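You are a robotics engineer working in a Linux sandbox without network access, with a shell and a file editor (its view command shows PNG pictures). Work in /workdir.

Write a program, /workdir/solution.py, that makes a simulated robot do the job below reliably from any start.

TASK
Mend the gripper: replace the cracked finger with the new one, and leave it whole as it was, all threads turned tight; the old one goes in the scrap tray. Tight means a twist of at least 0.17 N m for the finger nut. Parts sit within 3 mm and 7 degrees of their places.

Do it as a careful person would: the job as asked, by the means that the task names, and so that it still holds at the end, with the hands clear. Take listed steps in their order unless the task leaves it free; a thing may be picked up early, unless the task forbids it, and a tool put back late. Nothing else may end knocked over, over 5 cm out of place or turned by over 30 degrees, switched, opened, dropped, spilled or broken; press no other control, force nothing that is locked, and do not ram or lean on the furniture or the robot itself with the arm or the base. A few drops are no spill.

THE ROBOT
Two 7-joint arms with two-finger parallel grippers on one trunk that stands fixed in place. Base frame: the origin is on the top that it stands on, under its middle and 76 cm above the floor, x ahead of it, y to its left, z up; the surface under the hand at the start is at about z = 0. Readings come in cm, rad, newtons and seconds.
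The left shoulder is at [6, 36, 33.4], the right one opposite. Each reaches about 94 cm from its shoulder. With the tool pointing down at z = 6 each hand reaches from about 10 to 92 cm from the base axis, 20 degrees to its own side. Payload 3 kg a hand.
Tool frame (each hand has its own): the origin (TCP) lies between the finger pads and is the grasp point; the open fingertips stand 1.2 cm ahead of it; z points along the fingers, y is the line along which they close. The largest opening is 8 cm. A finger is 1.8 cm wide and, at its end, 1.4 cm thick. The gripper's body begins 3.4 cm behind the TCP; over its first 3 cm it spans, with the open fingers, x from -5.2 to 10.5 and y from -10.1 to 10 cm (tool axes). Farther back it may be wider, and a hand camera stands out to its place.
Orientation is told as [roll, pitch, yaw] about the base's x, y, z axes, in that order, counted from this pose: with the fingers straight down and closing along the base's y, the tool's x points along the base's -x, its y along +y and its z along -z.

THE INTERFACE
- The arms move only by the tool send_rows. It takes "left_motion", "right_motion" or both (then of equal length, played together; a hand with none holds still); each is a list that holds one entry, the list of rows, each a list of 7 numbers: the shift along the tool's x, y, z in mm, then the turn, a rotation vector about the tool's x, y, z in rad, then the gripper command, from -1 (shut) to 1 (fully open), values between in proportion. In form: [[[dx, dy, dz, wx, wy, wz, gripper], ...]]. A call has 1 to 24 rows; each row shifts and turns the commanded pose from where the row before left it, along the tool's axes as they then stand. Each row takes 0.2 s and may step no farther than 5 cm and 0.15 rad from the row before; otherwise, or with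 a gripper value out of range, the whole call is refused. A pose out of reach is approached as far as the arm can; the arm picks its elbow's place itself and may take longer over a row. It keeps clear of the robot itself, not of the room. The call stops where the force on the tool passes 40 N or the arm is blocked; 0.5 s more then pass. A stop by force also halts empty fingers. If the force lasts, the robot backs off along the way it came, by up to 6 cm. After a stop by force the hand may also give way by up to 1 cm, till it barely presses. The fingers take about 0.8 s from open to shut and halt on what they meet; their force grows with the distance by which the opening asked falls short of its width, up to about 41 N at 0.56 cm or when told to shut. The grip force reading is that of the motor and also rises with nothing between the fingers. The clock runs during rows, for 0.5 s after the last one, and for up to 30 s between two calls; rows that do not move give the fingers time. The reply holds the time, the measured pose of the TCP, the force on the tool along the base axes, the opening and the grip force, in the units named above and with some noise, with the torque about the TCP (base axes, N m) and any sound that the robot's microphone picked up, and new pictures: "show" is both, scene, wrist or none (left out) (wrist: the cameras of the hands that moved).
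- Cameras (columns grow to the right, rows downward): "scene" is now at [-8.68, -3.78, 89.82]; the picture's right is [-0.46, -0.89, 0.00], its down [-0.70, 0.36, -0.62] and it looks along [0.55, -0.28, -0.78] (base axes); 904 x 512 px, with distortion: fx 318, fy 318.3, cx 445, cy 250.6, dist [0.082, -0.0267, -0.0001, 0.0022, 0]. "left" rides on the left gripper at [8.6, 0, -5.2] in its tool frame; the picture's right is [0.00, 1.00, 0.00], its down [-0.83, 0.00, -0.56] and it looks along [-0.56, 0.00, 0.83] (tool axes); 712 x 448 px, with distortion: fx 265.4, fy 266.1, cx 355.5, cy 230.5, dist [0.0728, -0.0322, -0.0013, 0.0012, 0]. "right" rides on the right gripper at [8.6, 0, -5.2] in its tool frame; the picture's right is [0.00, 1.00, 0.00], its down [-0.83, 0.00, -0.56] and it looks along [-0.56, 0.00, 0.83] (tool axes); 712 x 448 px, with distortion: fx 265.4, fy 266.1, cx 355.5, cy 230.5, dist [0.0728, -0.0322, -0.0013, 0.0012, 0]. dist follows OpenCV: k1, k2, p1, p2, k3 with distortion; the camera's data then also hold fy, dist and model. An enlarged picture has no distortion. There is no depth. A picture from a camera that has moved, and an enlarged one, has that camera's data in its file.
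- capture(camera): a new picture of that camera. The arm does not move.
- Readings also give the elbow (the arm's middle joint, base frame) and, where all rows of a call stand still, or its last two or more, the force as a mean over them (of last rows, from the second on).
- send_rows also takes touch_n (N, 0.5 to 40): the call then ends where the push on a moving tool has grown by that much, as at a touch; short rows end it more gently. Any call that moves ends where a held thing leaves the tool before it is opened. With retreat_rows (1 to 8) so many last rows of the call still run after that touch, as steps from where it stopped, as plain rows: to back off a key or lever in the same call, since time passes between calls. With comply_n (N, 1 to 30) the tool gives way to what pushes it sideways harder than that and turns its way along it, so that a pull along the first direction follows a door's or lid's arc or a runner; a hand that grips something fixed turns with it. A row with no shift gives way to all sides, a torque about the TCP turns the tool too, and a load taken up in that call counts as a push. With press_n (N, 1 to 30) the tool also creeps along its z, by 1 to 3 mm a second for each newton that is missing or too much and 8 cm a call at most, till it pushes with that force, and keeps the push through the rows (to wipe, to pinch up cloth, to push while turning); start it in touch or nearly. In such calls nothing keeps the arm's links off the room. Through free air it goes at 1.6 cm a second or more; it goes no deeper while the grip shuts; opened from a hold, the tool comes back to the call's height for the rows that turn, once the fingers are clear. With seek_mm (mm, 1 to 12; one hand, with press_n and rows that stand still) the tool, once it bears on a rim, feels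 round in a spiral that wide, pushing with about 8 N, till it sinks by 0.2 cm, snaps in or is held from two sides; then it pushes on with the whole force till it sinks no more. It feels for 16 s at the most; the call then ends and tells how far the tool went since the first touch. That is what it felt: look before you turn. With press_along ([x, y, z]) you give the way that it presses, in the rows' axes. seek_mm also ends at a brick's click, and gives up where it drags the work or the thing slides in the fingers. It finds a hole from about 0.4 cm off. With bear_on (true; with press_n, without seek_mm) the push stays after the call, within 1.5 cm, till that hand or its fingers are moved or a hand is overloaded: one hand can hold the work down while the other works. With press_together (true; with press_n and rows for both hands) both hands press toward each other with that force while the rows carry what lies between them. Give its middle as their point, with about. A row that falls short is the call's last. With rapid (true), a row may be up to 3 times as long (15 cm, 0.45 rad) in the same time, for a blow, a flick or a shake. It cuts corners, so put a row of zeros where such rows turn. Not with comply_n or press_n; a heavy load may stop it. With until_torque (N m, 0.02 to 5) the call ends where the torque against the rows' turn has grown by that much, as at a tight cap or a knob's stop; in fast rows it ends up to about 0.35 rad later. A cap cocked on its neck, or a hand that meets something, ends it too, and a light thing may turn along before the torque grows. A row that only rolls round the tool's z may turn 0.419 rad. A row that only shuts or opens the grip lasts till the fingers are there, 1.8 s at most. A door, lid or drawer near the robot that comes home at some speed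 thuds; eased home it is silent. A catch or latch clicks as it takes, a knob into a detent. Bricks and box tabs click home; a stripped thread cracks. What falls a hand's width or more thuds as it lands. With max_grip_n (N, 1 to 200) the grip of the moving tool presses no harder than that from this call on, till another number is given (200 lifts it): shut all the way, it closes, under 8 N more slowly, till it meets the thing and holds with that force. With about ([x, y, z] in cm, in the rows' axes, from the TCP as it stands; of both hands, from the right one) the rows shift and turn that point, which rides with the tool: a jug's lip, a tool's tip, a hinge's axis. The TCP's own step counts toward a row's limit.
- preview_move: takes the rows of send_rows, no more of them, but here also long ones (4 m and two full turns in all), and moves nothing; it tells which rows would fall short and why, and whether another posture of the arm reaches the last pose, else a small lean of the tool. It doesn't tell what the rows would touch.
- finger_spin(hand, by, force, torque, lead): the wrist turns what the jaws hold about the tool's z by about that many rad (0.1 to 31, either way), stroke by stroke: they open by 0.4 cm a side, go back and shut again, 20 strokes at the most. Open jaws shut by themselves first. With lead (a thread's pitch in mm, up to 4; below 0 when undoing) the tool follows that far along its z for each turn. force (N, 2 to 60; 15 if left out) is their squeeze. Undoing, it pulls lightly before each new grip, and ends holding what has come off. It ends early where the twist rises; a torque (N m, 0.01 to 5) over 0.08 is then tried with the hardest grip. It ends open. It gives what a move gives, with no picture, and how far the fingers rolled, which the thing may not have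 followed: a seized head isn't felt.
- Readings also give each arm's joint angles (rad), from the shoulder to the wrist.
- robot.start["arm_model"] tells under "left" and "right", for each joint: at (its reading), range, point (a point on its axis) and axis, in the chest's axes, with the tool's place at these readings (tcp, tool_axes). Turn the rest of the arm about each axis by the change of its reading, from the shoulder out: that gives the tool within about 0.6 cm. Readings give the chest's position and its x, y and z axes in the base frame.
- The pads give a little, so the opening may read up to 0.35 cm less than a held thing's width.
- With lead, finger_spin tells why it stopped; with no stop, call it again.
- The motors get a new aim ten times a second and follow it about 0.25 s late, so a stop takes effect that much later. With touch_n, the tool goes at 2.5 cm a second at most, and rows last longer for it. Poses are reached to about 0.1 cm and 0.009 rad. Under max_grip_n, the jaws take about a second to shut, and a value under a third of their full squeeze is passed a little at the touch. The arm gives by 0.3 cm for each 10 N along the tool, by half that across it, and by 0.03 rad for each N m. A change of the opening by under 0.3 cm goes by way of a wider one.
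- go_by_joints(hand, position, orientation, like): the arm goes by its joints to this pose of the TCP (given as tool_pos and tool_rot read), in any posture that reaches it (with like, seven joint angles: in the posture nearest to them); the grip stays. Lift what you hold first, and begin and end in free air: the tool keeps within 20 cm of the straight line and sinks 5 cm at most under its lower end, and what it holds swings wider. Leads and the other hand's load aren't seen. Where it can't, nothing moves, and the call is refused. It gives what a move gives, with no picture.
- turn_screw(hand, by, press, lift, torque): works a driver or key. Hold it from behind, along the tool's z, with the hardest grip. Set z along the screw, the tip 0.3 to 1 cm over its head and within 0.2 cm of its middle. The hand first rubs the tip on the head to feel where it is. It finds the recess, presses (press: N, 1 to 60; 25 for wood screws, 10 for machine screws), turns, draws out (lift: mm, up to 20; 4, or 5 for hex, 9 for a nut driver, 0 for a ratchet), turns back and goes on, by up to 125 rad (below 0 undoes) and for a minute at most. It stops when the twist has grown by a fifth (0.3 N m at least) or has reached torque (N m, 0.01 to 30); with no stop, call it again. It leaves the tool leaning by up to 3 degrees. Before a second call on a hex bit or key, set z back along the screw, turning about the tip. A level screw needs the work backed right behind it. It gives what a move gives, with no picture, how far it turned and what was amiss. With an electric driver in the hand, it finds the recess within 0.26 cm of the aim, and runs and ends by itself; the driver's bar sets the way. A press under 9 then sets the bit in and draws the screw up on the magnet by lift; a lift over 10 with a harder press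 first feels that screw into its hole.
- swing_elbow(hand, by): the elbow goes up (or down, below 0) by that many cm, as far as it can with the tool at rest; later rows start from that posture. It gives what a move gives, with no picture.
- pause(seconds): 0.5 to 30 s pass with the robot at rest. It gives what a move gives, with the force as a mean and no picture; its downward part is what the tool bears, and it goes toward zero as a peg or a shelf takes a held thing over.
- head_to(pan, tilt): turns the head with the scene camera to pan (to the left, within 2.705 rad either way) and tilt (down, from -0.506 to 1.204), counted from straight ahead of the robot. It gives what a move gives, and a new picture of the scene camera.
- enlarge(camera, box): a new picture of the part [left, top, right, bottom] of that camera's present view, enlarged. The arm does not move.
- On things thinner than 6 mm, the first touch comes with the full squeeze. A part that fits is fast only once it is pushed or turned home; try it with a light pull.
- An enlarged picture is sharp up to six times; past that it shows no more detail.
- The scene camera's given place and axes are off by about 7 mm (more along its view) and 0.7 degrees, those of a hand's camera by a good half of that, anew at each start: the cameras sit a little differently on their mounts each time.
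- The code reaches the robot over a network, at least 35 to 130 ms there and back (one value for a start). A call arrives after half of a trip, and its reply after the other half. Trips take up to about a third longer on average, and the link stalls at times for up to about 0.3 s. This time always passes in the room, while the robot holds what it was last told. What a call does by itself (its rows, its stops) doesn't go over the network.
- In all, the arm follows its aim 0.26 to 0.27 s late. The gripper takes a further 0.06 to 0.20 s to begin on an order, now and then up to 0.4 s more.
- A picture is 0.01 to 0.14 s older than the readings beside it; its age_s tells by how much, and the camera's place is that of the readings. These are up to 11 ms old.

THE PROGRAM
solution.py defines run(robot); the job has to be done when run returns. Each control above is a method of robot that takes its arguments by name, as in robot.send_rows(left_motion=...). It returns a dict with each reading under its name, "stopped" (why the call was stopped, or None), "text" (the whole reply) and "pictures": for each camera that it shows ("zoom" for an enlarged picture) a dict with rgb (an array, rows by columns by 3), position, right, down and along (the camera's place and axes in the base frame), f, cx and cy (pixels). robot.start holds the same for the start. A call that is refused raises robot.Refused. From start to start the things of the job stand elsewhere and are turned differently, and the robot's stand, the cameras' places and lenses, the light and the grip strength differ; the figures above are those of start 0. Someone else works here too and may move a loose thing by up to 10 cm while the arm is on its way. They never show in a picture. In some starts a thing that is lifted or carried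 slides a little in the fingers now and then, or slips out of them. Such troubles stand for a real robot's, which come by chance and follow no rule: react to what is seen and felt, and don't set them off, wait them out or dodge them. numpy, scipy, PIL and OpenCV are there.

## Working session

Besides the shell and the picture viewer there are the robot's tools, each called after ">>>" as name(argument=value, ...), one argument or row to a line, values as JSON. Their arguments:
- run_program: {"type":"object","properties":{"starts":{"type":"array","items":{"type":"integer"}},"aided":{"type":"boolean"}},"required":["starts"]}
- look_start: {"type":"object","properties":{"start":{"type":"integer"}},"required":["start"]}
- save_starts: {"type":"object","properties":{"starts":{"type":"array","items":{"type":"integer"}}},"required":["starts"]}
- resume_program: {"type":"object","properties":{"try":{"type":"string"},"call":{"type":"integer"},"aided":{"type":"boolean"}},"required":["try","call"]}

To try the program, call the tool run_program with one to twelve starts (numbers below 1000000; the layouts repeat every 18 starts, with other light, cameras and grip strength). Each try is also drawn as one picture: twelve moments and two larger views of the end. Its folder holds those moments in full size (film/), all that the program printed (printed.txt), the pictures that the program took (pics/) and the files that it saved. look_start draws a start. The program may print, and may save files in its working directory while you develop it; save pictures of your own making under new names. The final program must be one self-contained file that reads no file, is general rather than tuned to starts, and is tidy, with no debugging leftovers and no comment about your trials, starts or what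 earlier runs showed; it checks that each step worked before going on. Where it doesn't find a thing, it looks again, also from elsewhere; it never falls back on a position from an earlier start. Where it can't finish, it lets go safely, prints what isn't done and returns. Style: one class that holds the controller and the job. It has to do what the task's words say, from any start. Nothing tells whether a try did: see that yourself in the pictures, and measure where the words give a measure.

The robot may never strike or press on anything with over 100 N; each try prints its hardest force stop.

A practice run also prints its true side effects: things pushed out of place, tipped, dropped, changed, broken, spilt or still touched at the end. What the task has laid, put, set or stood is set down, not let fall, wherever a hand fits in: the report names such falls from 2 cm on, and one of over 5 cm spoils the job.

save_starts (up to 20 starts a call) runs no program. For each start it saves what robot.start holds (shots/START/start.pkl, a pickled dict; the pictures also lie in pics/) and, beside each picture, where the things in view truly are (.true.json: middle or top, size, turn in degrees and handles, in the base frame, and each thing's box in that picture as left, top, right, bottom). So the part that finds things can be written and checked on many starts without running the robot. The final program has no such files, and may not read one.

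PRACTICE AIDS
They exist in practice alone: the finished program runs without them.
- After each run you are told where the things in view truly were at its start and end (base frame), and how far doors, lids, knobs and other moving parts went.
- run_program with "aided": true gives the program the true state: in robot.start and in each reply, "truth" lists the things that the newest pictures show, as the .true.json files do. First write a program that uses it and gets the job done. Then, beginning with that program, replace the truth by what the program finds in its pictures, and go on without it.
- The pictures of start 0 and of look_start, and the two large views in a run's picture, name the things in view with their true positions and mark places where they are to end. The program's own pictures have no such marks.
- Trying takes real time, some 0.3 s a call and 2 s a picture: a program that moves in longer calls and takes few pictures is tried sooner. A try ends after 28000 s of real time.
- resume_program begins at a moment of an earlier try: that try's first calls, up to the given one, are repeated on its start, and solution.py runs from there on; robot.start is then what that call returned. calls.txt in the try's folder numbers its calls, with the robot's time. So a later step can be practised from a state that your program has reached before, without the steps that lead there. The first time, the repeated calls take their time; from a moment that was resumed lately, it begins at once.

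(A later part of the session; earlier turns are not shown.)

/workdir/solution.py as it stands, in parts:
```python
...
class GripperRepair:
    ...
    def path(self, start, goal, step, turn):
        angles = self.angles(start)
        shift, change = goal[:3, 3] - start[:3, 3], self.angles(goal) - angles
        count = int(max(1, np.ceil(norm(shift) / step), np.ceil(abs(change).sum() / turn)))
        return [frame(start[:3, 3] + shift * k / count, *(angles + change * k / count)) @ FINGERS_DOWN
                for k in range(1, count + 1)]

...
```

>>> run_program(
  starts=[1012,1013,1014,1015,1016,1017,1018,1019,1020,1021,1022,1023],
  aided=false,
)

```text
start 1012: the program ran to its end; ended at 1206 s after 832 calls; force stops 0; side effects: none; picture: runs/029_start1012/film.png
truly, at the start (base frame, cm): new finger middle [66.3, -16.4, 4.1], turned 89.0 degrees; clamp bar middle [57.5, -21.1, 11.1], turned 45.0 degrees; new finger middle [49.1, -29.4, 12.9], turned -135.0 degrees; clamp bar middle [47.9, -30.6, 11.1], turned 45.0 degrees; finger nut middle [59.1, -22.6, 13.3], turned 45.0 degrees; finger nut middle [55.9, -19.4, 13.3], turned 45.0 degrees; finger nut middle [49.5, -32.3, 13.3], turned 45.0 degrees; finger nut middle [46.2, -29.0, 13.3], turned 45.0 degrees; cracked finger middle [56.2, -22.3, 12.9], turned 45.0 degrees; scrap tray top [39.6, -41.7, 1.3], turned 45.0 degrees; gripper middle [52.7, -25.8, 6.9], turned 45.0 degrees; scrap tray middle [39.6, -41.7, 2.4], turned 45.0 degrees; toy eggplant middle [68.9, 15.5, 1.6], turned 54.0 degrees; gripper service board middle [54.8, -27.9, 0.5], turned 45.0 degrees; gripper leaflet middle [25.5, -5.4, 13.3], turned 30.0 degrees; small screwdriver middle [54.2, 23.9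, 0.7], turned 92.0 degrees
truly, at the end (base frame, cm): new finger middle [56.1, -22.3, 12.9], turned 45.0 degrees; clamp bar middle [57.4, -21.0, 11.1], turned 45.0 degrees; new finger middle [49.1, -29.4, 12.9], turned -135.0 degrees; clamp bar middle [47.8, -30.7, 11.1], turned 45.0 degrees; finger nut middle [59.0, -22.7, 13.3], turned 106.0 degrees; finger nut middle [55.8, -19.4, 13.3], turned 95.0 degrees; finger nut middle [49.4, -32.3, 13.3], turned 29.0 degrees; finger nut middle [46.2, -29.0, 13.3], turned 24.0 degrees; cracked finger middle [39.7, -41.9, 4.5], turned 135.0 degrees; scrap tray top [39.5, -41.8, 1.3], turned 45.0 degrees; gripper middle [52.6, -25.9, 6.9], turned 45.0 degrees; gripper service board middle [54.8, -28.0, 0.5], turned 45.0 degrees; scrap tray middle [39.5, -41.8, 2.4], turned 45.0 degrees; flat wooden bar middle [45.5, 28.6, 0.8], turned 72.0 degrees; small play cup middle [36.1, 39.9, 3.0], turned 45.0 degrees; marker middle [39.9, 24.5, 0.9], turned 128.0 degrees
A finger nut is tightened with 0.25 N m.
A finger nut is tightened with 0.26 N m.
A finger nut is tightened with 0.24 N m.
A finger nut is tightened with 0.26 N m.
The gripper is mended.

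start 1013: the program ran to its end; ended at 1015 s after 688 calls; force stops 0; side effects: none; picture: runs/029_start1013/film.png
truly, at the start (base frame, cm): new finger middle [78.2, -11.3, 4.1], turned 39.0 degrees; clamp bar middle [57.5, -21.1, 11.1], turned 45.0 degrees; new finger middle [49.1, -29.4, 12.9], turned -135.0 degrees; clamp bar middle [47.9, -30.6, 11.1], turned 45.0 degrees; finger nut middle [59.1, -22.6, 13.3], turned 45.0 degrees; finger nut middle [55.9, -19.4, 13.3], turned 45.0 degrees; finger nut middle [49.5, -32.3, 13.3], turned 45.0 degrees; finger nut middle [46.2, -29.0, 13.3], turned 45.0 degrees; cracked finger middle [56.2, -22.3, 12.9], turned 45.0 degrees; scrap tray top [39.6, -41.7, 1.3], turned 45.0 degrees; scrap tray middle [39.6, -41.7, 2.4], turned 45.0 degrees; gripper leaflet middle [26.6, -1.0, 13.3], turned 44.0 degrees; gripper middle [52.7, -25.8, 6.9], turned 45.0 degrees; toy eggplant middle [68.9, 15.5, 1.6], turned 54.0 degrees; small screwdriver middle [54.2, 23.9, 0.7], turned 92.0 degrees; marker middle [39.9, 24.5, 0.9], turned 128.0 degrees
truly, at the end (base frame, cm): new finger middle [56.3, -22.5, 12.9], turned 45.0 degrees; clamp bar middle [57.7, -21.2, 11.1], turned 45.0 degrees; new finger middle [49.2, -29.4, 12.9], turned -135.0 degrees; clamp bar middle [48.0, -30.7, 11.1], turned 45.0 degrees; finger nut middle [59.2, -22.7, 13.3], turned 93.0 degrees; finger nut middle [56.0, -19.5, 13.3], turned 58.0 degrees; finger nut middle [49.6, -32.3, 13.3], turned 24.0 degrees; finger nut middle [46.3, -29.0, 13.3], turned 30.0 degrees; cracked finger middle [39.6, -41.8, 4.5], turned 135.0 degrees; scrap tray top [39.6, -41.8, 1.3], turned 45.0 degrees; gripper middle [52.8, -25.9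, 6.9], turned 45.0 degrees; gripper service board middle [54.9, -28.0, 0.5], turned 45.0 degrees; scrap tray middle [39.6, -41.8, 2.4], turned 45.0 degrees; flat wooden bar middle [45.5, 28.6, 0.8], turned 72.0 degrees; small play cup middle [36.1, 39.9, 3.0], turned 45.0 degrees; marker middle [39.9, 24.5, 0.9], turned 128.0 degrees
A finger nut is tightened with 0.34 N m.
A finger nut is tightened with 0.29 N m.
A finger nut is tightened with 0.28 N m.
A finger nut is tightened with 0.26 N m.
The gripper is mended.

start 1014: the program ran to its end; ended at 1283 s after 966 calls; force stops 0; side effects: none; picture: runs/029_start1014/film.png
truly, at the start (base frame, cm): new finger middle [64.1, -13.5, 4.1], turned -97.0 degrees; clamp bar middle [57.5, -21.1, 11.1], turned 45.0 degrees; new finger middle [49.1, -29.4, 12.9], turned -135.0 degrees; clamp bar middle [47.9, -30.6, 11.1], turned 45.0 degrees; finger nut middle [59.1, -22.6, 13.3], turned 45.0 degrees; finger nut middle [55.9, -19.4, 13.3], turned 45.0 degrees; finger nut middle [49.5, -32.3, 13.3], turned 45.0 degrees; finger nut middle [46.2, -29.0, 13.3], turned 45.0 degrees; cracked finger middle [56.2, -22.3, 12.9], turned 45.0 degrees; scrap tray top [39.6, -41.7, 1.3], turned 45.0 degrees; gripper leaflet middle [26.3, -7.7, 13.3], turned 51.0 degrees; scrap tray middle [39.6, -41.7, 2.4], turned 45.0 degrees; gripper middle [52.7, -25.8, 6.9], turned 45.0 degrees; gripper service board middle [54.8, -27.9, 0.5], turned 45.0 degrees
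truly, at the end (base frame, cm): new finger middle [56.0, -22.2, 12.9], turned 46.0 degrees; clamp bar middle [57.3, -20.8, 11.1], turned 46.0 degrees; new finger middle [49.0, -29.2, 12.9], turned -134.0 degrees; clamp bar middle [47.7, -30.5, 11.1], turned 46.0 degrees; finger nut middle [58.9, -22.4, 13.3], turned 111.0 degrees; finger nut middle [55.6, -19.2, 13.3], turned 94.0 degrees; finger nut middle [49.4, -32.1, 13.3], turned 26.0 degrees; finger nut middle [46.1, -28.9, 13.3], turned 27.0 degrees; cracked finger middle [39.6, -41.7, 4.5], turned 135.0 degrees; scrap tray top [39.5, -41.7, 1.3], turned 45.0 degrees; gripper middle [52.5, -25.7, 6.9], turned 46.0 degrees; gripper service board middle [54.7, -27.9, 0.5], turned 45.0 degrees; scrap tray middle [39.5, -41.7, 2.4], turned 45.0 degrees; gripper leaflet middle [26.3, -7.7, 13.3], turned 51.0 degrees; flat wooden bar middle [45.5, 28.6, 0.8], turned 72.0 degrees; small play cup middle [36.1, 39.9, 3.0], turned 45.0 degrees
A finger nut is tightened with 0.22 N m.
A finger nut is tightened with 0.21 N m.
A finger nut is tightened with 0.24 N m.
A finger nut is tightened with 0.21 N m.
The gripper is mended.

start 1015: the program ran to its end; ended at 1054 s after 702 calls; force stops 0; side effects: none; picture: runs/029_start1015/film.png
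truly, at the start (base frame, cm): new finger middle [65.8, -17.9, 4.1], turned 147.0 degrees; clamp bar middle [57.5, -21.1, 11.1], turned 45.0 degrees; new finger middle [49.1, -29.4, 12.9], turned -135.0 degrees; clamp bar middle [47.9, -30.6, 11.1], turned 45.0 degrees; finger nut middle [59.1, -22.6, 13.3], turned 45.0 degrees; finger nut middle [55.9, -19.4, 13.3], turned 45.0 degrees; finger nut middle [49.5, -32.3, 13.3], turned 45.0 degrees; finger nut middle [46.2, -29.0, 13.3], turned 45.0 degrees; cracked finger middle [56.2, -22.3, 12.9], turned 45.0 degrees; scrap tray top [39.6, -41.7, 1.3], turned 45.0 degrees; gripper middle [52.7, -25.8, 6.9], turned 45.0 degrees; scrap tray middle [39.6, -41.7, 2.4], turned 45.0 degrees; gripper service board middle [54.8, -27.9, 0.5], turned 45.0 degrees; toy eggplant middle [68.9, 15.5, 1.6], turned 54.0 degrees; gripper leaflet middle [22.4, -5.6, 13.3], turned 41.0 degrees; small screwdriver middle [54.2, 23.9, 0.7], turned 92.0 degrees
truly, at the end (base frame, cm): new finger middle [56.3, -22.2, 12.9], turned 45.0 degrees; clamp bar middle [57.6, -21.0, 11.1], turned 46.0 degrees; new finger middle [49.2, -29.3, 12.9], turned -135.0 degrees; clamp bar middle [47.9, -30.5, 11.1], turned 45.0 degrees; finger nut middle [59.1, -22.5, 13.3], turned 104.0 degrees; finger nut middle [55.9, -19.3, 13.3], turned 99.0 degrees; finger nut middle [49.5, -32.2, 13.3], turned 25.0 degrees; finger nut middle [46.3, -28.9, 13.3], turned 26.0 degrees; cracked finger middle [39.6, -41.8, 4.5], turned 135.0 degrees; scrap tray top [39.6, -41.7, 1.3], turned 45.0 degrees; gripper middle [52.7, -25.7, 6.9], turned 45.0 degrees; gripper service board middle [54.8, -27.9, 0.5], turned 45.0 degrees; scrap tray middle [39.6, -41.7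, 2.4], turned 45.0 degrees; flat wooden bar middle [45.5, 28.6, 0.8], turned 72.0 degrees; small play cup middle [36.1, 39.9, 3.0], turned 45.0 degrees; marker middle [39.9, 24.5, 0.9], turned 128.0 degrees
A finger nut is tightened with 0.28 N m.
A finger nut is tightened with 0.28 N m.
A finger nut is tightened with 0.27 N m.
A finger nut is tightened with 0.30 N m.
The gripper is mended.

start 1016: the program ran to its end; ended at 1096 s after 725 calls; force stops 0; side effects: none; picture: runs/029_start1016/film.png
truly, at the start (base frame, cm): new finger middle [67.1, -15.5, 4.1], turned -168.0 degrees; clamp bar middle [57.5, -21.1, 11.1], turned 45.0 degrees; new finger middle [49.1, -29.3, 12.9], turned -135.0 degrees; clamp bar middle [47.9, -30.6, 11.1], turned 45.0 degrees; finger nut middle [59.1, -22.6, 13.3], turned 45.0 degrees; finger nut middle [55.9, -19.4, 13.3], turned 45.0 degrees; finger nut middle [49.5, -32.2, 13.3], turned 45.0 degrees; finger nut middle [46.2, -29.0, 13.3], turned 45.0 degrees; cracked finger middle [56.2, -22.3, 12.9], turned 45.0 degrees; scrap tray top [39.6, -41.7, 1.3], turned 45.0 degrees; gripper middle [52.7, -25.8, 6.9], turned 45.0 degrees; gripper service board middle [54.8, -27.9, 0.5], turned 45.0 degrees; gripper leaflet middle [26.4, -1.6, 13.3], turned 41.0 degrees; scrap tray middle [39.6, -41.7, 2.4], turned 45.0 degrees; toy eggplant middle [68.9, 15.5, 1.6], turned 54.0 degrees; small screwdriver middle [54.2, 23.9, 0.7], turned 92.0 degrees
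truly, at the end (base frame, cm): new finger middle [56.3, -22.4, 12.9], turned 45.0 degrees; clamp bar middle [57.6, -21.0, 11.1], turned 45.0 degrees; new finger middle [49.2, -29.3, 12.9], turned -135.0 degrees; clamp bar middle [48.0, -30.6, 11.1], turned 45.0 degrees; finger nut middle [59.3, -22.7, 13.3], turned 92.0 degrees; finger nut middle [56.0, -19.4, 13.3], turned 110.0 degrees; finger nut middle [49.6, -32.2, 13.3], turned 27.0 degrees; finger nut middle [46.3, -28.9, 13.3], turned 28.0 degrees; cracked finger middle [39.7, -41.8, 4.5], turned 135.0 degrees; scrap tray top [39.7, -41.7, 1.3], turned 45.0 degrees; gripper middle [52.8, -25.8, 6.9], turned 45.0 degrees; gripper service board middle [54.9, -27.9, 0.5], turned 45.0 degrees; scrap tray middle [39.7, -41.7, 2.4], turned 45.0 degrees; flat wooden bar middle [45.5, 28.6, 0.8], turned 72.0 degrees; small play cup middle [36.1, 39.9, 3.0], turned 45.0 degrees; marker middle [39.9, 24.5, 0.9], turned 128.0 degrees
While trying to put on the finger nut: the finger nut slipped out of the hand.
A finger nut is tightened with 0.31 N m.
A finger nut is tightened with 0.28 N m.
A finger nut is tightened with 0.26 N m.
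A finger nut is tightened with 0.26 N m.
The gripper is mended.

start 1017: the program ran to its end; ended at 1115 s after 794 calls; force stops 0; side effects: none; picture: runs/029_start1017/film.png
truly, at the start (base frame, cm): new finger middle [65.1, -10.1, 4.1], turned 105.0 degrees; clamp bar middle [57.5, -21.1, 11.1], turned 44.0 degrees; new finger middle [49.1, -29.4, 12.9], turned -135.0 degrees; clamp bar middle [47.9, -30.6, 11.1], turned 45.0 degrees; finger nut middle [59.1, -22.6, 13.3], turned 45.0 degrees; finger nut middle [55.9, -19.4, 13.3], turned 45.0 degrees; finger nut middle [49.5, -32.3, 13.3], turned 45.0 degrees; finger nut middle [46.2, -29.0, 13.3], turned 45.0 degrees; cracked finger middle [56.2, -22.3, 12.9], turned 45.0 degrees; scrap tray top [39.6, -41.7, 1.3], turned 45.0 degrees; gripper middle [52.7, -25.8, 6.9], turned 45.0 degrees; gripper leaflet middle [25.4, -9.5, 13.3], turned 42.0 degrees; gripper service board middle [54.8, -27.9, 0.5], turned 45.0 degrees; scrap tray middle [39.6, -41.7, 2.4], turned 45.0 degrees; toy eggplant middle [68.9, 15.5, 1.6], turned 54.0 degrees; small screwdriver middle [54.2, 23.9, 0.7], turned 92.0 degrees
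truly, at the end (base frame, cm): new finger middle [56.2, -22.3, 12.9], turned 45.0 degrees; clamp bar middle [57.4, -21.1, 11.1], turned 45.0 degrees; new finger middle [49.1, -29.5, 12.9], turned -135.0 degrees; clamp bar middle [47.8, -30.8, 11.1], turned 45.0 degrees; finger nut middle [59.0, -22.8, 13.3], turned 111.0 degrees; finger nut middle [55.8, -19.5, 13.3], turned 93.0 degrees; finger nut middle [49.4, -32.4, 13.3], turned 25.0 degrees; finger nut middle [46.2, -29.1, 13.3], turned 26.0 degrees; cracked finger middle [39.4, -41.7, 4.5], turned 135.0 degrees; scrap tray top [39.5, -41.8, 1.3], turned 45.0 degrees; gripper middle [52.6, -25.9, 6.9], turned 45.0 degrees; gripper service board middle [54.8, -28.1, 0.5], turned 45.0 degrees; gripper leaflet middle [25.4, -9.5, 13.3], turned 42.0 degrees; scrap tray middle [39.5, -41.8, 2.4], turned 45.0 degrees; flat wooden bar middle [45.5, 28.6, 0.8], turned 72.0 degrees; small play cup middle [36.1, 39.9, 3.0], turned 45.0 degrees
A finger nut is tightened with 0.27 N m.
A finger nut is tightened with 0.25 N m.
A finger nut is tightened with 0.24 N m.
A finger nut is tightened with 0.27 N m.
The gripper is mended.

start 1018: the program ran to its end; ended at 1037 s after 694 calls; force stops 0; side effects: none; picture: runs/029_start1018/film.png
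truly, at the start (base frame, cm): new finger middle [59.7, -34.1, 4.1], turned -131.0 degrees; clamp bar middle [57.5, -21.1, 11.1], turned 45.0 degrees; new finger middle [49.1, -29.4, 12.9], turned -135.0 degrees; clamp bar middle [47.9, -30.6, 11.1], turned 45.0 degrees; finger nut middle [59.1, -22.6, 13.3], turned 45.0 degrees; finger nut middle [55.9, -19.4, 13.3], turned 45.0 degrees; finger nut middle [49.5, -32.3, 13.3], turned 45.0 degrees; finger nut middle [46.2, -29.0, 13.3], turned 45.0 degrees; cracked finger middle [56.2, -22.3, 12.9], turned 45.0 degrees; scrap tray top [39.6, -41.7, 1.3], turned 45.0 degrees; gripper middle [52.7, -25.8, 6.9], turned 45.0 degrees; scrap tray middle [39.6, -41.7, 2.4], turned 45.0 degrees; gripper leaflet middle [28.6, -4.9, 13.3], turned 42.0 degrees; gripper service board middle [54.8, -27.9, 0.5], turned 45.0 degrees; toy eggplant middle [68.9, 15.5, 1.6], turned 54.0 degrees
truly, at the end (base frame, cm): new finger middle [56.0, -21.9, 12.9], turned 46.0 degrees; clamp bar middle [57.3, -20.7, 11.1], turned 46.0 degrees; new finger middle [49.1, -29.2, 12.9], turned -134.0 degrees; clamp bar middle [47.9, -30.5, 11.1], turned 46.0 degrees; finger nut middle [59.0, -22.3, 13.3], turned 96.0 degrees; finger nut middle [55.7, -19.1, 13.3], turned 98.0 degrees; finger nut middle [49.5, -32.1, 13.3], turned 28.0 degrees; finger nut middle [46.2, -28.9, 13.3], turned 28.0 degrees; cracked finger middle [39.6, -41.6, 4.5], turned 135.0 degrees; scrap tray top [39.6, -41.7, 1.3], turned 45.0 degrees; gripper middle [52.6, -25.6, 6.9], turned 46.0 degrees; gripper service board middle [54.8, -27.9, 0.5], turned 45.0 degrees; scrap tray middle [39.6, -41.7, 2.4], turned 45.0 degrees; gripper leaflet middle [28.6, -4.9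, 13.3], turned 42.0 degrees; flat wooden bar middle [45.5, 28.6, 0.8], turned 72.0 degrees; small play cup middle [36.1, 39.9, 3.0], turned 45.0 degrees
A finger nut is tightened with 0.29 N m.
A finger nut is tightened with 0.28 N m.
A finger nut is tightened with 0.30 N m.
A finger nut is tightened with 0.26 N m.
The gripper is mended.

start 1019: the program ran to its end; ended at 1047 s after 708 calls; force stops 0; side effects: none; picture: runs/029_start1019/film.png
truly, at the start (base frame, cm): new finger middle [71.3, -22.5, 4.1], turned -139.0 degrees; clamp bar middle [57.5, -21.1, 11.1], turned 45.0 degrees; new finger middle [49.1, -29.4, 12.9], turned -135.0 degrees; clamp bar middle [47.9, -30.6, 11.1], turned 45.0 degrees; finger nut middle [59.1, -22.6, 13.3], turned 45.0 degrees; finger nut middle [55.9, -19.4, 13.3], turned 45.0 degrees; finger nut middle [49.5, -32.3, 13.3], turned 45.0 degrees; finger nut middle [46.2, -29.0, 13.3], turned 45.0 degrees; cracked finger middle [56.2, -22.3, 12.9], turned 45.0 degrees; scrap tray top [39.6, -41.7, 1.3], turned 45.0 degrees; gripper middle [52.7, -25.8, 6.9], turned 45.0 degrees; gripper leaflet middle [30.1, -3.6, 13.3], turned 37.0 degrees; scrap tray middle [39.6, -41.7, 2.4], turned 45.0 degrees; gripper service board middle [54.8, -27.9, 0.5], turned 45.0 degrees; toy eggplant middle [68.9, 15.5, 1.6], turned 54.0 degrees; small screwdriver middle [54.2, 23.9, 0.7], turned 92.0 degrees
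truly, at the end (base frame, cm): new finger middle [56.2, -22.0, 12.9], turned 45.0 degrees; clamp bar middle [57.5, -20.7, 11.1], turned 46.0 degrees; new finger middle [49.2, -29.1, 12.9], turned -135.0 degrees; clamp bar middle [47.9, -30.4, 11.1], turned 45.0 degrees; finger nut middle [59.1, -22.3, 13.3], turned 96.0 degrees; finger nut middle [55.8, -19.1, 13.3], turned 109.0 degrees; finger nut middle [49.5, -32.0, 13.3], turned 26.0 degrees; finger nut middle [46.3, -28.7, 13.3], turned 28.0 degrees; cracked finger middle [39.8, -41.7, 4.5], turned 136.0 degrees; scrap tray top [39.6, -41.7, 1.3], turned 45.0 degrees; gripper middle [52.7, -25.5, 6.9], turned 45.0 degrees; gripper service board middle [54.8, -27.9, 0.5], turned 45.0 degrees; scrap tray middle [39.6, -41.7, 2.4], turned 45.0 degrees; gripper leaflet middle [30.1, -3.6, 13.3], turned 37.0 degrees; flat wooden bar middle [45.5, 28.6, 0.8], turned 72.0 degrees; small play cup middle [36.1, 39.9, 3.0], turned 45.0 degrees
A finger nut is tightened with 0.28 N m.
A finger nut is tightened with 0.26 N m.
A finger nut is tightened with 0.27 N m.
A finger nut is tightened with 0.31 N m.
The gripper is mended.

start 1020: the program ran to its end; ended at 1252 s after 980 calls; force stops 0; side effects: none; picture: runs/029_start1020/film.png
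truly, at the start (base frame, cm): new finger middle [75.7, -23.8, 4.1], turned 65.0 degrees; clamp bar middle [57.5, -21.1, 11.1], turned 45.0 degrees; new finger middle [49.1, -29.4, 12.9], turned -135.0 degrees; clamp bar middle [47.9, -30.6, 11.1], turned 45.0 degrees; finger nut middle [59.1, -22.6, 13.3], turned 45.0 degrees; finger nut middle [55.9, -19.4, 13.3], turned 45.0 degrees; finger nut middle [49.5, -32.3, 13.3], turned 45.0 degrees; finger nut middle [46.2, -29.0, 13.3], turned 45.0 degrees; cracked finger middle [56.2, -22.3, 12.9], turned 45.0 degrees; scrap tray top [39.6, -41.7, 1.3], turned 45.0 degrees; gripper leaflet middle [27.9, -2.0, 13.3], turned 34.0 degrees; gripper middle [52.7, -25.8, 6.9], turned 45.0 degrees; scrap tray middle [39.6, -41.7, 2.4], turned 45.0 degrees; gripper service board middle [54.8, -27.9, 0.5], turned 45.0 degrees; toy eggplant middle [68.9, 15.5, 1.6], turned 54.0 degrees; small screwdriver middle [54.2, 23.9, 0.7], turned 92.0 degrees
truly, at the end (base frame, cm): new finger middle [56.1, -22.3, 12.9], turned 45.0 degrees; clamp bar middle [57.4, -21.1, 11.1], turned 45.0 degrees; new finger middle [49.0, -29.4, 12.9], turned -135.0 degrees; clamp bar middle [47.7, -30.7, 11.1], turned 45.0 degrees; finger nut middle [58.9, -22.7, 13.3], turned 99.0 degrees; finger nut middle [55.7, -19.5, 13.3], turned 99.0 degrees; finger nut middle [49.3, -32.3, 13.3], turned 25.0 degrees; finger nut middle [46.1, -29.1, 13.3], turned 27.0 degrees; cracked finger middle [39.6, -41.9, 4.5], turned 135.0 degrees; scrap tray top [39.5, -41.8, 1.3], turned 45.0 degrees; gripper middle [52.5, -25.9, 6.9], turned 45.0 degrees; gripper service board middle [54.7, -28.0, 0.5], turned 45.0 degrees; scrap tray middle [39.5, -41.8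, 2.4], turned 45.0 degrees; flat wooden bar middle [45.5, 28.6, 0.8], turned 72.0 degrees; small play cup middle [36.1, 39.9, 3.0], turned 45.0 degrees; marker middle [39.9, 24.5, 0.9], turned 128.0 degrees
A finger nut is tightened with 0.22 N m.
A finger nut is tightened with 0.21 N m.
A finger nut is tightened with 0.22 N m.
A finger nut is tightened with 0.19 N m.
The gripper is mended.

start 1021: the program ran to its end; ended at 1169 s after 829 calls; force stops 0; side effects: none; picture: runs/029_start1021/film.png
truly, at the start (base frame, cm): new finger middle [58.1, -36.8, 4.1], turned -171.0 degrees; clamp bar middle [57.5, -21.1, 11.1], turned 45.0 degrees; new finger middle [49.1, -29.4, 12.9], turned -135.0 degrees; clamp bar middle [47.9, -30.6, 11.1], turned 45.0 degrees; finger nut middle [59.1, -22.6, 13.3], turned 45.0 degrees; finger nut middle [55.9, -19.4, 13.3], turned 45.0 degrees; finger nut middle [49.5, -32.3, 13.3], turned 45.0 degrees; finger nut middle [46.2, -29.0, 13.3], turned 45.0 degrees; cracked finger middle [56.2, -22.3, 12.9], turned 45.0 degrees; scrap tray top [39.6, -41.7, 1.3], turned 45.0 degrees; gripper middle [52.7, -25.8, 6.9], turned 45.0 degrees; scrap tray middle [39.6, -41.7, 2.4], turned 45.0 degrees; gripper service board middle [54.8, -27.9, 0.5], turned 45.0 degrees; gripper leaflet middle [24.5, -7.0, 13.3], turned 52.0 degrees; toy eggplant middle [68.9, 15.5, 1.6], turned 54.0 degrees
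truly, at the end (base frame, cm): new finger middle [56.0, -22.2, 12.9], turned 46.0 degrees; clamp bar middle [57.2, -20.8, 11.1], turned 47.0 degrees; new finger middle [49.0, -29.4, 12.9], turned -134.0 degrees; clamp bar middle [47.8, -30.6, 11.1], turned 46.0 degrees; finger nut middle [58.9, -22.5, 13.3], turned 112.0 degrees; finger nut middle [55.6, -19.3, 13.3], turned 100.0 degrees; finger nut middle [49.4, -32.2, 13.3], turned 26.0 degrees; finger nut middle [46.1, -29.0, 13.3], turned 27.0 degrees; cracked finger middle [39.4, -41.7, 4.5], turned 135.0 degrees; scrap tray top [39.5, -41.8, 1.3], turned 45.0 degrees; gripper middle [52.5, -25.8, 6.9], turned 46.0 degrees; gripper service board middle [54.7, -28.0, 0.5], turned 45.0 degrees; scrap tray middle [39.5, -41.8, 2.4], turned 45.0 degrees; flat wooden bar middle [45.5, 28.6, 0.8], turned 72.0 degrees; small play cup middle [36.1, 39.9, 3.0], turned 45.0 degrees; marker middle [39.9, 24.5, 0.9], turned 128.0 degrees
A finger nut is tightened with 0.26 N m.
A finger nut is tightened with 0.27 N m.
A finger nut is tightened with 0.26 N m.
A finger nut is tightened with 0.25 N m.
The gripper is mended.

start 1022: the program ran to its end; ended at 1257 s after 855 calls; force stops 0; side effects: none; picture: runs/029_start1022/film.png
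truly, at the start (base frame, cm): new finger middle [63.2, -9.9, 4.1], turned -137.0 degrees; clamp bar middle [57.4, -21.0, 11.1], turned 45.0 degrees; new finger middle [49.1, -29.4, 12.9], turned -135.0 degrees; clamp bar middle [47.9, -30.6, 11.1], turned 45.0 degrees; finger nut middle [59.1, -22.6, 13.3], turned 45.0 degrees; finger nut middle [55.9, -19.4, 13.3], turned 45.0 degrees; finger nut middle [49.5, -32.3, 13.3], turned 45.0 degrees; finger nut middle [46.2, -29.0, 13.3], turned 45.0 degrees; cracked finger middle [56.2, -22.3, 12.9], turned 45.0 degrees; scrap tray top [39.6, -41.7, 1.3], turned 45.0 degrees; scrap tray middle [39.6, -41.7, 2.4], turned 45.0 degrees; gripper middle [52.7, -25.8, 6.9], turned 45.0 degrees; gripper leaflet middle [29.8, -1.5, 13.3], turned 46.0 degrees; gripper service board middle [54.8, -27.9, 0.5], turned 45.0 degrees; toy eggplant middle [68.9, 15.5, 1.6], turned 54.0 degrees; small screwdriver middle [54.2, 23.9, 0.7], turned 92.0 degrees
truly, at the end (base frame, cm): new finger middle [56.2, -22.2, 12.9], turned 45.0 degrees; clamp bar middle [57.5, -20.8, 11.1], turned 45.0 degrees; new finger middle [49.2, -29.2, 12.9], turned -135.0 degrees; clamp bar middle [47.9, -30.5, 11.1], turned 45.0 degrees; finger nut middle [59.2, -22.5, 13.3], turned 102.0 degrees; finger nut middle [55.9, -19.3, 13.3], turned 87.0 degrees; finger nut middle [49.5, -32.1, 13.3], turned 26.0 degrees; finger nut middle [46.3, -28.9, 13.3], turned 27.0 degrees; cracked finger middle [39.5, -41.8, 4.5], turned 135.0 degrees; scrap tray top [39.6, -41.6, 1.3], turned 45.0 degrees; gripper middle [52.7, -25.7, 6.9], turned 45.0 degrees; gripper service board middle [54.8, -27.9, 0.5], turned 45.0 degrees; scrap tray middle [39.6, -41.6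, 2.4], turned 45.0 degrees; flat wooden bar middle [45.5, 28.6, 0.8], turned 72.0 degrees; small play cup middle [36.1, 39.9, 3.0], turned 45.0 degrees; marker middle [39.9, 24.5, 0.9], turned 128.0 degrees
A finger nut is tightened with 0.24 N m.
A finger nut is tightened with 0.24 N m.
A finger nut is tightened with 0.26 N m.
A finger nut is tightened with 0.24 N m.
The gripper is mended.

start 1023: the program ran to its end; ended at 1056 s after 707 calls; force stops 0; side effects: none; picture: runs/029_start1023/film.png
truly, at the start (base frame, cm): new finger middle [66.0, -31.9, 4.1], turned -109.0 degrees; clamp bar middle [57.5, -21.1, 11.1], turned 45.0 degrees; new finger middle [49.1, -29.4, 12.9], turned -135.0 degrees; clamp bar middle [47.9, -30.6, 11.1], turned 45.0 degrees; finger nut middle [59.1, -22.6, 13.3], turned 45.0 degrees; finger nut middle [55.9, -19.4, 13.3], turned 45.0 degrees; finger nut middle [49.5, -32.3, 13.3], turned 45.0 degrees; finger nut middle [46.2, -29.0, 13.3], turned 45.0 degrees; cracked finger middle [56.2, -22.3, 12.9], turned 45.0 degrees; scrap tray top [39.6, -41.7, 1.3], turned 45.0 degrees; scrap tray middle [39.6, -41.7, 2.4], turned 45.0 degrees; gripper middle [52.7, -25.8, 6.9], turned 45.0 degrees; gripper service board middle [54.8, -27.9, 0.5], turned 45.0 degrees; gripper leaflet middle [26.8, -1.5, 13.3], turned 32.0 degrees
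truly, at the end (base frame, cm): new finger middle [56.4, -22.2, 12.9], turned 44.0 degrees; clamp bar middle [57.6, -21.0, 11.1], turned 45.0 degrees; new finger middle [49.3, -29.2, 12.9], turned -135.0 degrees; clamp bar middle [48.0, -30.5, 11.1], turned 45.0 degrees; finger nut middle [59.3, -22.6, 13.3], turned 105.0 degrees; finger nut middle [56.0, -19.3, 13.3], turned 86.0 degrees; finger nut middle [49.6, -32.1, 13.3], turned 25.0 degrees; finger nut middle [46.4, -28.9, 13.3], turned 28.0 degrees; cracked finger middle [39.6, -41.7, 4.5], turned 135.0 degrees; scrap tray top [39.7, -41.7, 1.3], turned 45.0 degrees; gripper middle [52.8, -25.7, 6.9], turned 45.0 degrees; gripper service board middle [54.9, -27.9, 0.5], turned 45.0 degrees; scrap tray middle [39.7, -41.7, 2.4], turned 45.0 degrees; flat wooden bar middle [45.5, 28.6, 0.8], turned 72.0 degrees; small play cup middle [36.1, 39.9, 3.0], turned 45.0 degrees; marker middle [39.9, 24.5, 0.9], turned 128.0 degrees
A finger nut is tightened with 0.31 N m.
A finger nut is tightened with 0.31 N m.
A finger nut is tightened with 0.32 N m.
A finger nut is tightened with 0.26 N m.
The gripper is mended.
```

```bash
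cd /workdir && cmp solution.py runs/029_start1023/solution.py && echo "solution.py is the one that ran" && python3 - <<'E'
import glob,os,cv2,re,numpy as np
rows=[]; tw=[]
for s in range(1012,1024):
    fs=sorted(glob.glob(f'runs/029_start{s}/pics/*_zoom.png'),key=lambda f:int(os.path.basename(f).split('_')[0]))
    tiles=[]
    for f,w in ((fs[-1],380),(fs[-3],240)):
        im=cv2.imread(f); k=min(w/im.shape[1],230/im.shape[0]); im=cv2.resize(im,None,fx=k,fy=k,interpolation=cv2.INTER_AREA)
        c=np.zeros((232,w+2,3),np.uint8); c[:im.shape[0],:im.shape[1]]=im; tiles.append(c)
    t=np.hstack(tiles); cv2.putText(t,str(s),(3,16),0,0.6,(0,0,0),3); cv2.putText(t,str(s),(3,16),0,0.6,(0,255,255),1); rows.append(t)
    tw+=[float(x) for x in re.findall(r'with ([\d.]+) N m',open(f'runs/029_start{s}/printed.txt').read())]
cv2.imwrite('pics/ends029.png',np.vstack([np.hstack(rows[i:i+3]) for i in range(0,12,3)]))
print('twists',len(tw),min(tw),max(tw))
# reported end places: gripper, new finger, bar, the two nuts
ends={1012:(52.6,-25.9,56.1,-22.3,57.4,-21.0,59.0,-22.7,55.8,-19.4),1013:(52.8,-25.9,56.3,-22.5,57.7,-21.2,59.2,-22.7,56.0,-19.5),
1014:(52.5,-25.7,56.0,-22.2,57.3,-20.8,58.9,-22.4,55.6,-19.2),1015:(52.7,-25.7,56.3,-22.2,57.6,-21.0,59.1,-22.5,55.9,-19.3),
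1016:(52.8,-25.8,56.3,-22.4,57.6,-21.0,59.3,-22.7,56.0,-19.4),1017:(52.6,-25.9,56.2,-22.3,57.4,-21.1,59.0,-22.8,55.8,-19.5),
1018:(52.6,-25.6,56.0,-21.9,57.3,-20.7,59.0,-22.3,55.7,-19.1),1019:(52.7,-25.5,56.2,-22.0,57.5,-20.7,59.1,-22.3,55.8,-19.1),
1020:(52.5,-25.9,56.1,-22.3,57.4,-21.1,58.9,-22.7,55.7,-19.5),1021:(52.5,-25.8,56.0,-22.2,57.2,-20.8,58.9,-22.5,55.6,-19.3),
1022:(52.7,-25.7,56.2,-22.2,57.5,-20.8,59.2,-22.5,55.9,-19.3),1023:(52.8,-25.7,56.4,-22.2,57.6,-21.0,59.3,-22.6,56.0,-19.3)}
s0=np.array((52.7,-25.8,56.2,-22.3,57.5,-21.1,59.1,-22.6,55.9,-19.4)).reshape(-1,2)
for s,e in ends.items():
    e=np.array(e).reshape(-1,2); print(s,'gripper moved',np.linalg.norm(e[0]-s0[0]).round(2),'parts off on it',np.linalg.norm((e-e[0])-(s0-s0[0]),axis=1)[1:].round(2))
E
```

```text
solution.py is the one that ran
twists 48 0.19 0.34
1012 gripper moved 0.14 parts off on it [0.1 0.2 0.  0.1]
1013 gripper moved 0.14 parts off on it [0.1 0.1 0.  0. ]
1014 gripper moved 0.22 parts off on it [0.   0.2  0.1  0.14]
1015 gripper moved 0.1 parts off on it [0.1 0.1 0.  0. ]
1016 gripper moved 0.1 parts off on it [0.1  0.1  0.14 0.  ]
1017 gripper moved 0.14 parts off on it [0.14 0.1  0.1  0.  ]
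1018 gripper moved 0.22 parts off on it [0.22 0.22 0.1  0.14]
1019 gripper moved 0.3 parts off on it [0.  0.1 0.  0.1]
1020 gripper moved 0.22 parts off on it [0.14 0.14 0.   0.  ]
1021 gripper moved 0.2 parts off on it [0.1  0.32 0.1  0.14]
1022 gripper moved 0.1 parts off on it [0.  0.2 0.1 0. ]
1023 gripper moved 0.14 parts off on it [0.1  0.   0.14 0.  ]
```

View /workdir/pics/ends029.png

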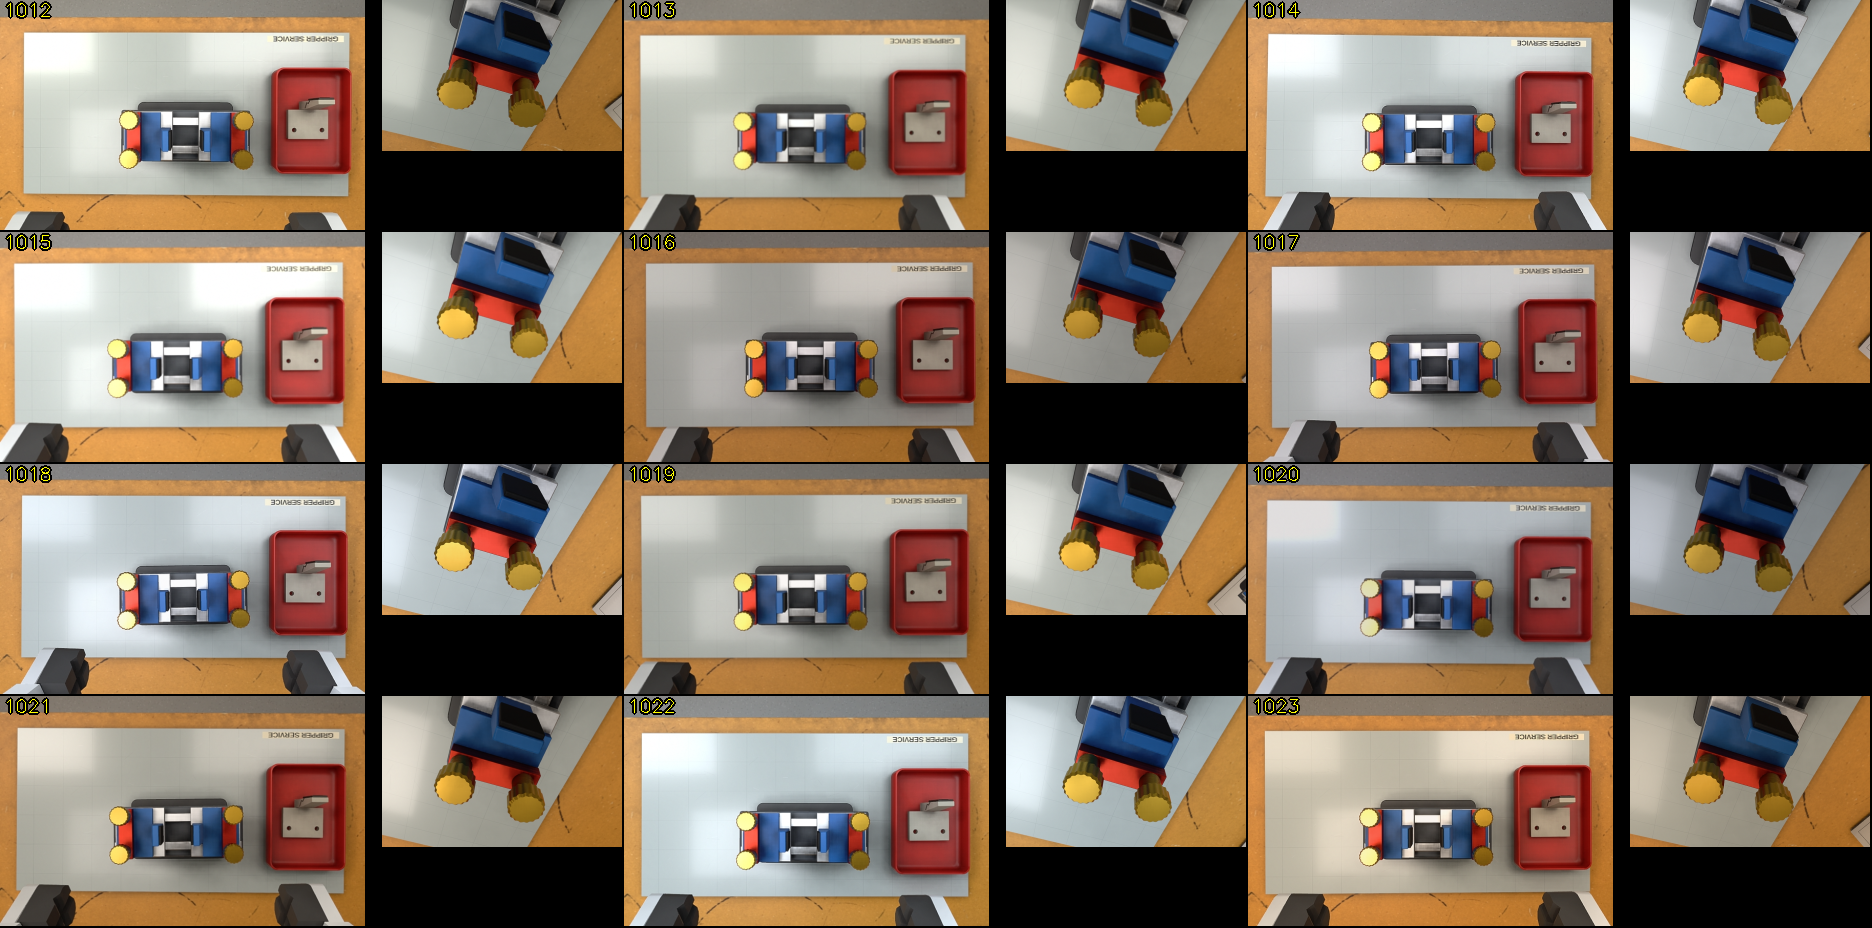

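```bash
cd /workdir && python3 - <<'E'
import numpy as np
# gripper x,y,yaw; finger; bar; two nuts (as reported, rounded to 1 mm and 1 degree)
ends={1012:(45,52.6,-25.9,56.1,-22.3,57.4,-21.0,59.0,-22.7,55.8,-19.4),1013:(45,52.8,-25.9,56.3,-22.5,57.7,-21.2,59.2,-22.7,56.0,-19.5),
1014:(46,52.5,-25.7,56.0,-22.2,57.3,-20.8,58.9,-22.4,55.6,-19.2),1015:(45,52.7,-25.7,56.3,-22.2,57.6,-21.0,59.1,-22.5,55.9,-19.3),
1016:(45,52.8,-25.8,56.3,-22.4,57.6,-21.0,59.3,-22.7,56.0,-19.4),1017:(45,52.6,-25.9,56.2,-22.3,57.4,-21.1,59.0,-22.8,55.8,-19.5),
1018:(46,52.6,-25.6,56.0,-21.9,57.3,-20.7,59.0,-22.3,55.7,-19.1),1019:(45,52.7,-25.5,56.2,-22.0,57.5,-20.7,59.1,-22.3,55.8,-19.1),
1020:(45,52.5,-25.9,56.1,-22.3,57.4,-21.1,58.9,-22.7,55.7,-19.5),1021:(46,52.5,-25.8,56.0,-22.2,57.2,-20.8,58.9,-22.5,55.6,-19.3),
1022:(45,52.7,-25.7,56.2,-22.2,57.5,-20.8,59.2,-22.5,55.9,-19.3),1023:(45,52.8,-25.7,56.4,-22.2,57.6,-21.0,59.3,-22.6,56.0,-19.3)}
def local(yaw,p):
    p=np.array(p).reshape(-1,2); a=np.radians(yaw); return (p-p[0])@np.array([[np.cos(a),-np.sin(a)],[np.sin(a),np.cos(a)]])
s0=local(45,(52.7,-25.8,56.2,-22.3,57.5,-21.1,59.1,-22.6,55.9,-19.4))
for s,e in ends.items():
    l=local(e[0],e[1:]); print(s,'off in gripper frame',np.linalg.norm(l-s0,axis=1)[1:].round(2),'bar from middle of studs',np.linalg.norm(l[2]-l[3:].mean(0)).round(2))
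E
```

```text
1012 off in gripper frame [0.1 0.2 0.  0.1] bar from middle of studs 0.05
1013 off in gripper frame [0.1 0.1 0.  0. ] bar from middle of studs 0.14
1014 off in gripper frame [0.09 0.14 0.06 0.05] bar from middle of studs 0.05
1015 off in gripper frame [0.1 0.1 0.  0. ] bar from middle of studs 0.14
1016 off in gripper frame [0.1  0.1  0.14 0.  ] bar from middle of studs 0.07
1017 off in gripper frame [0.14 0.1  0.1  0.  ] bar from middle of studs 0.05
1018 off in gripper frame [0.14 0.12 0.06 0.05] bar from middle of studs 0.05
1019 off in gripper frame [0.  0.1 0.  0.1] bar from middle of studs 0.05
1020 off in gripper frame [0.14 0.14 0.   0.  ] bar from middle of studs 0.1
1021 off in gripper frame [0.07 0.22 0.06 0.05] bar from middle of studs 0.11
1022 off in gripper frame [0.  0.2 0.1 0. ] bar from middle of studs 0.11
1023 off in gripper frame [0.1  0.   0.14 0.  ] bar from middle of studs 0.07
```

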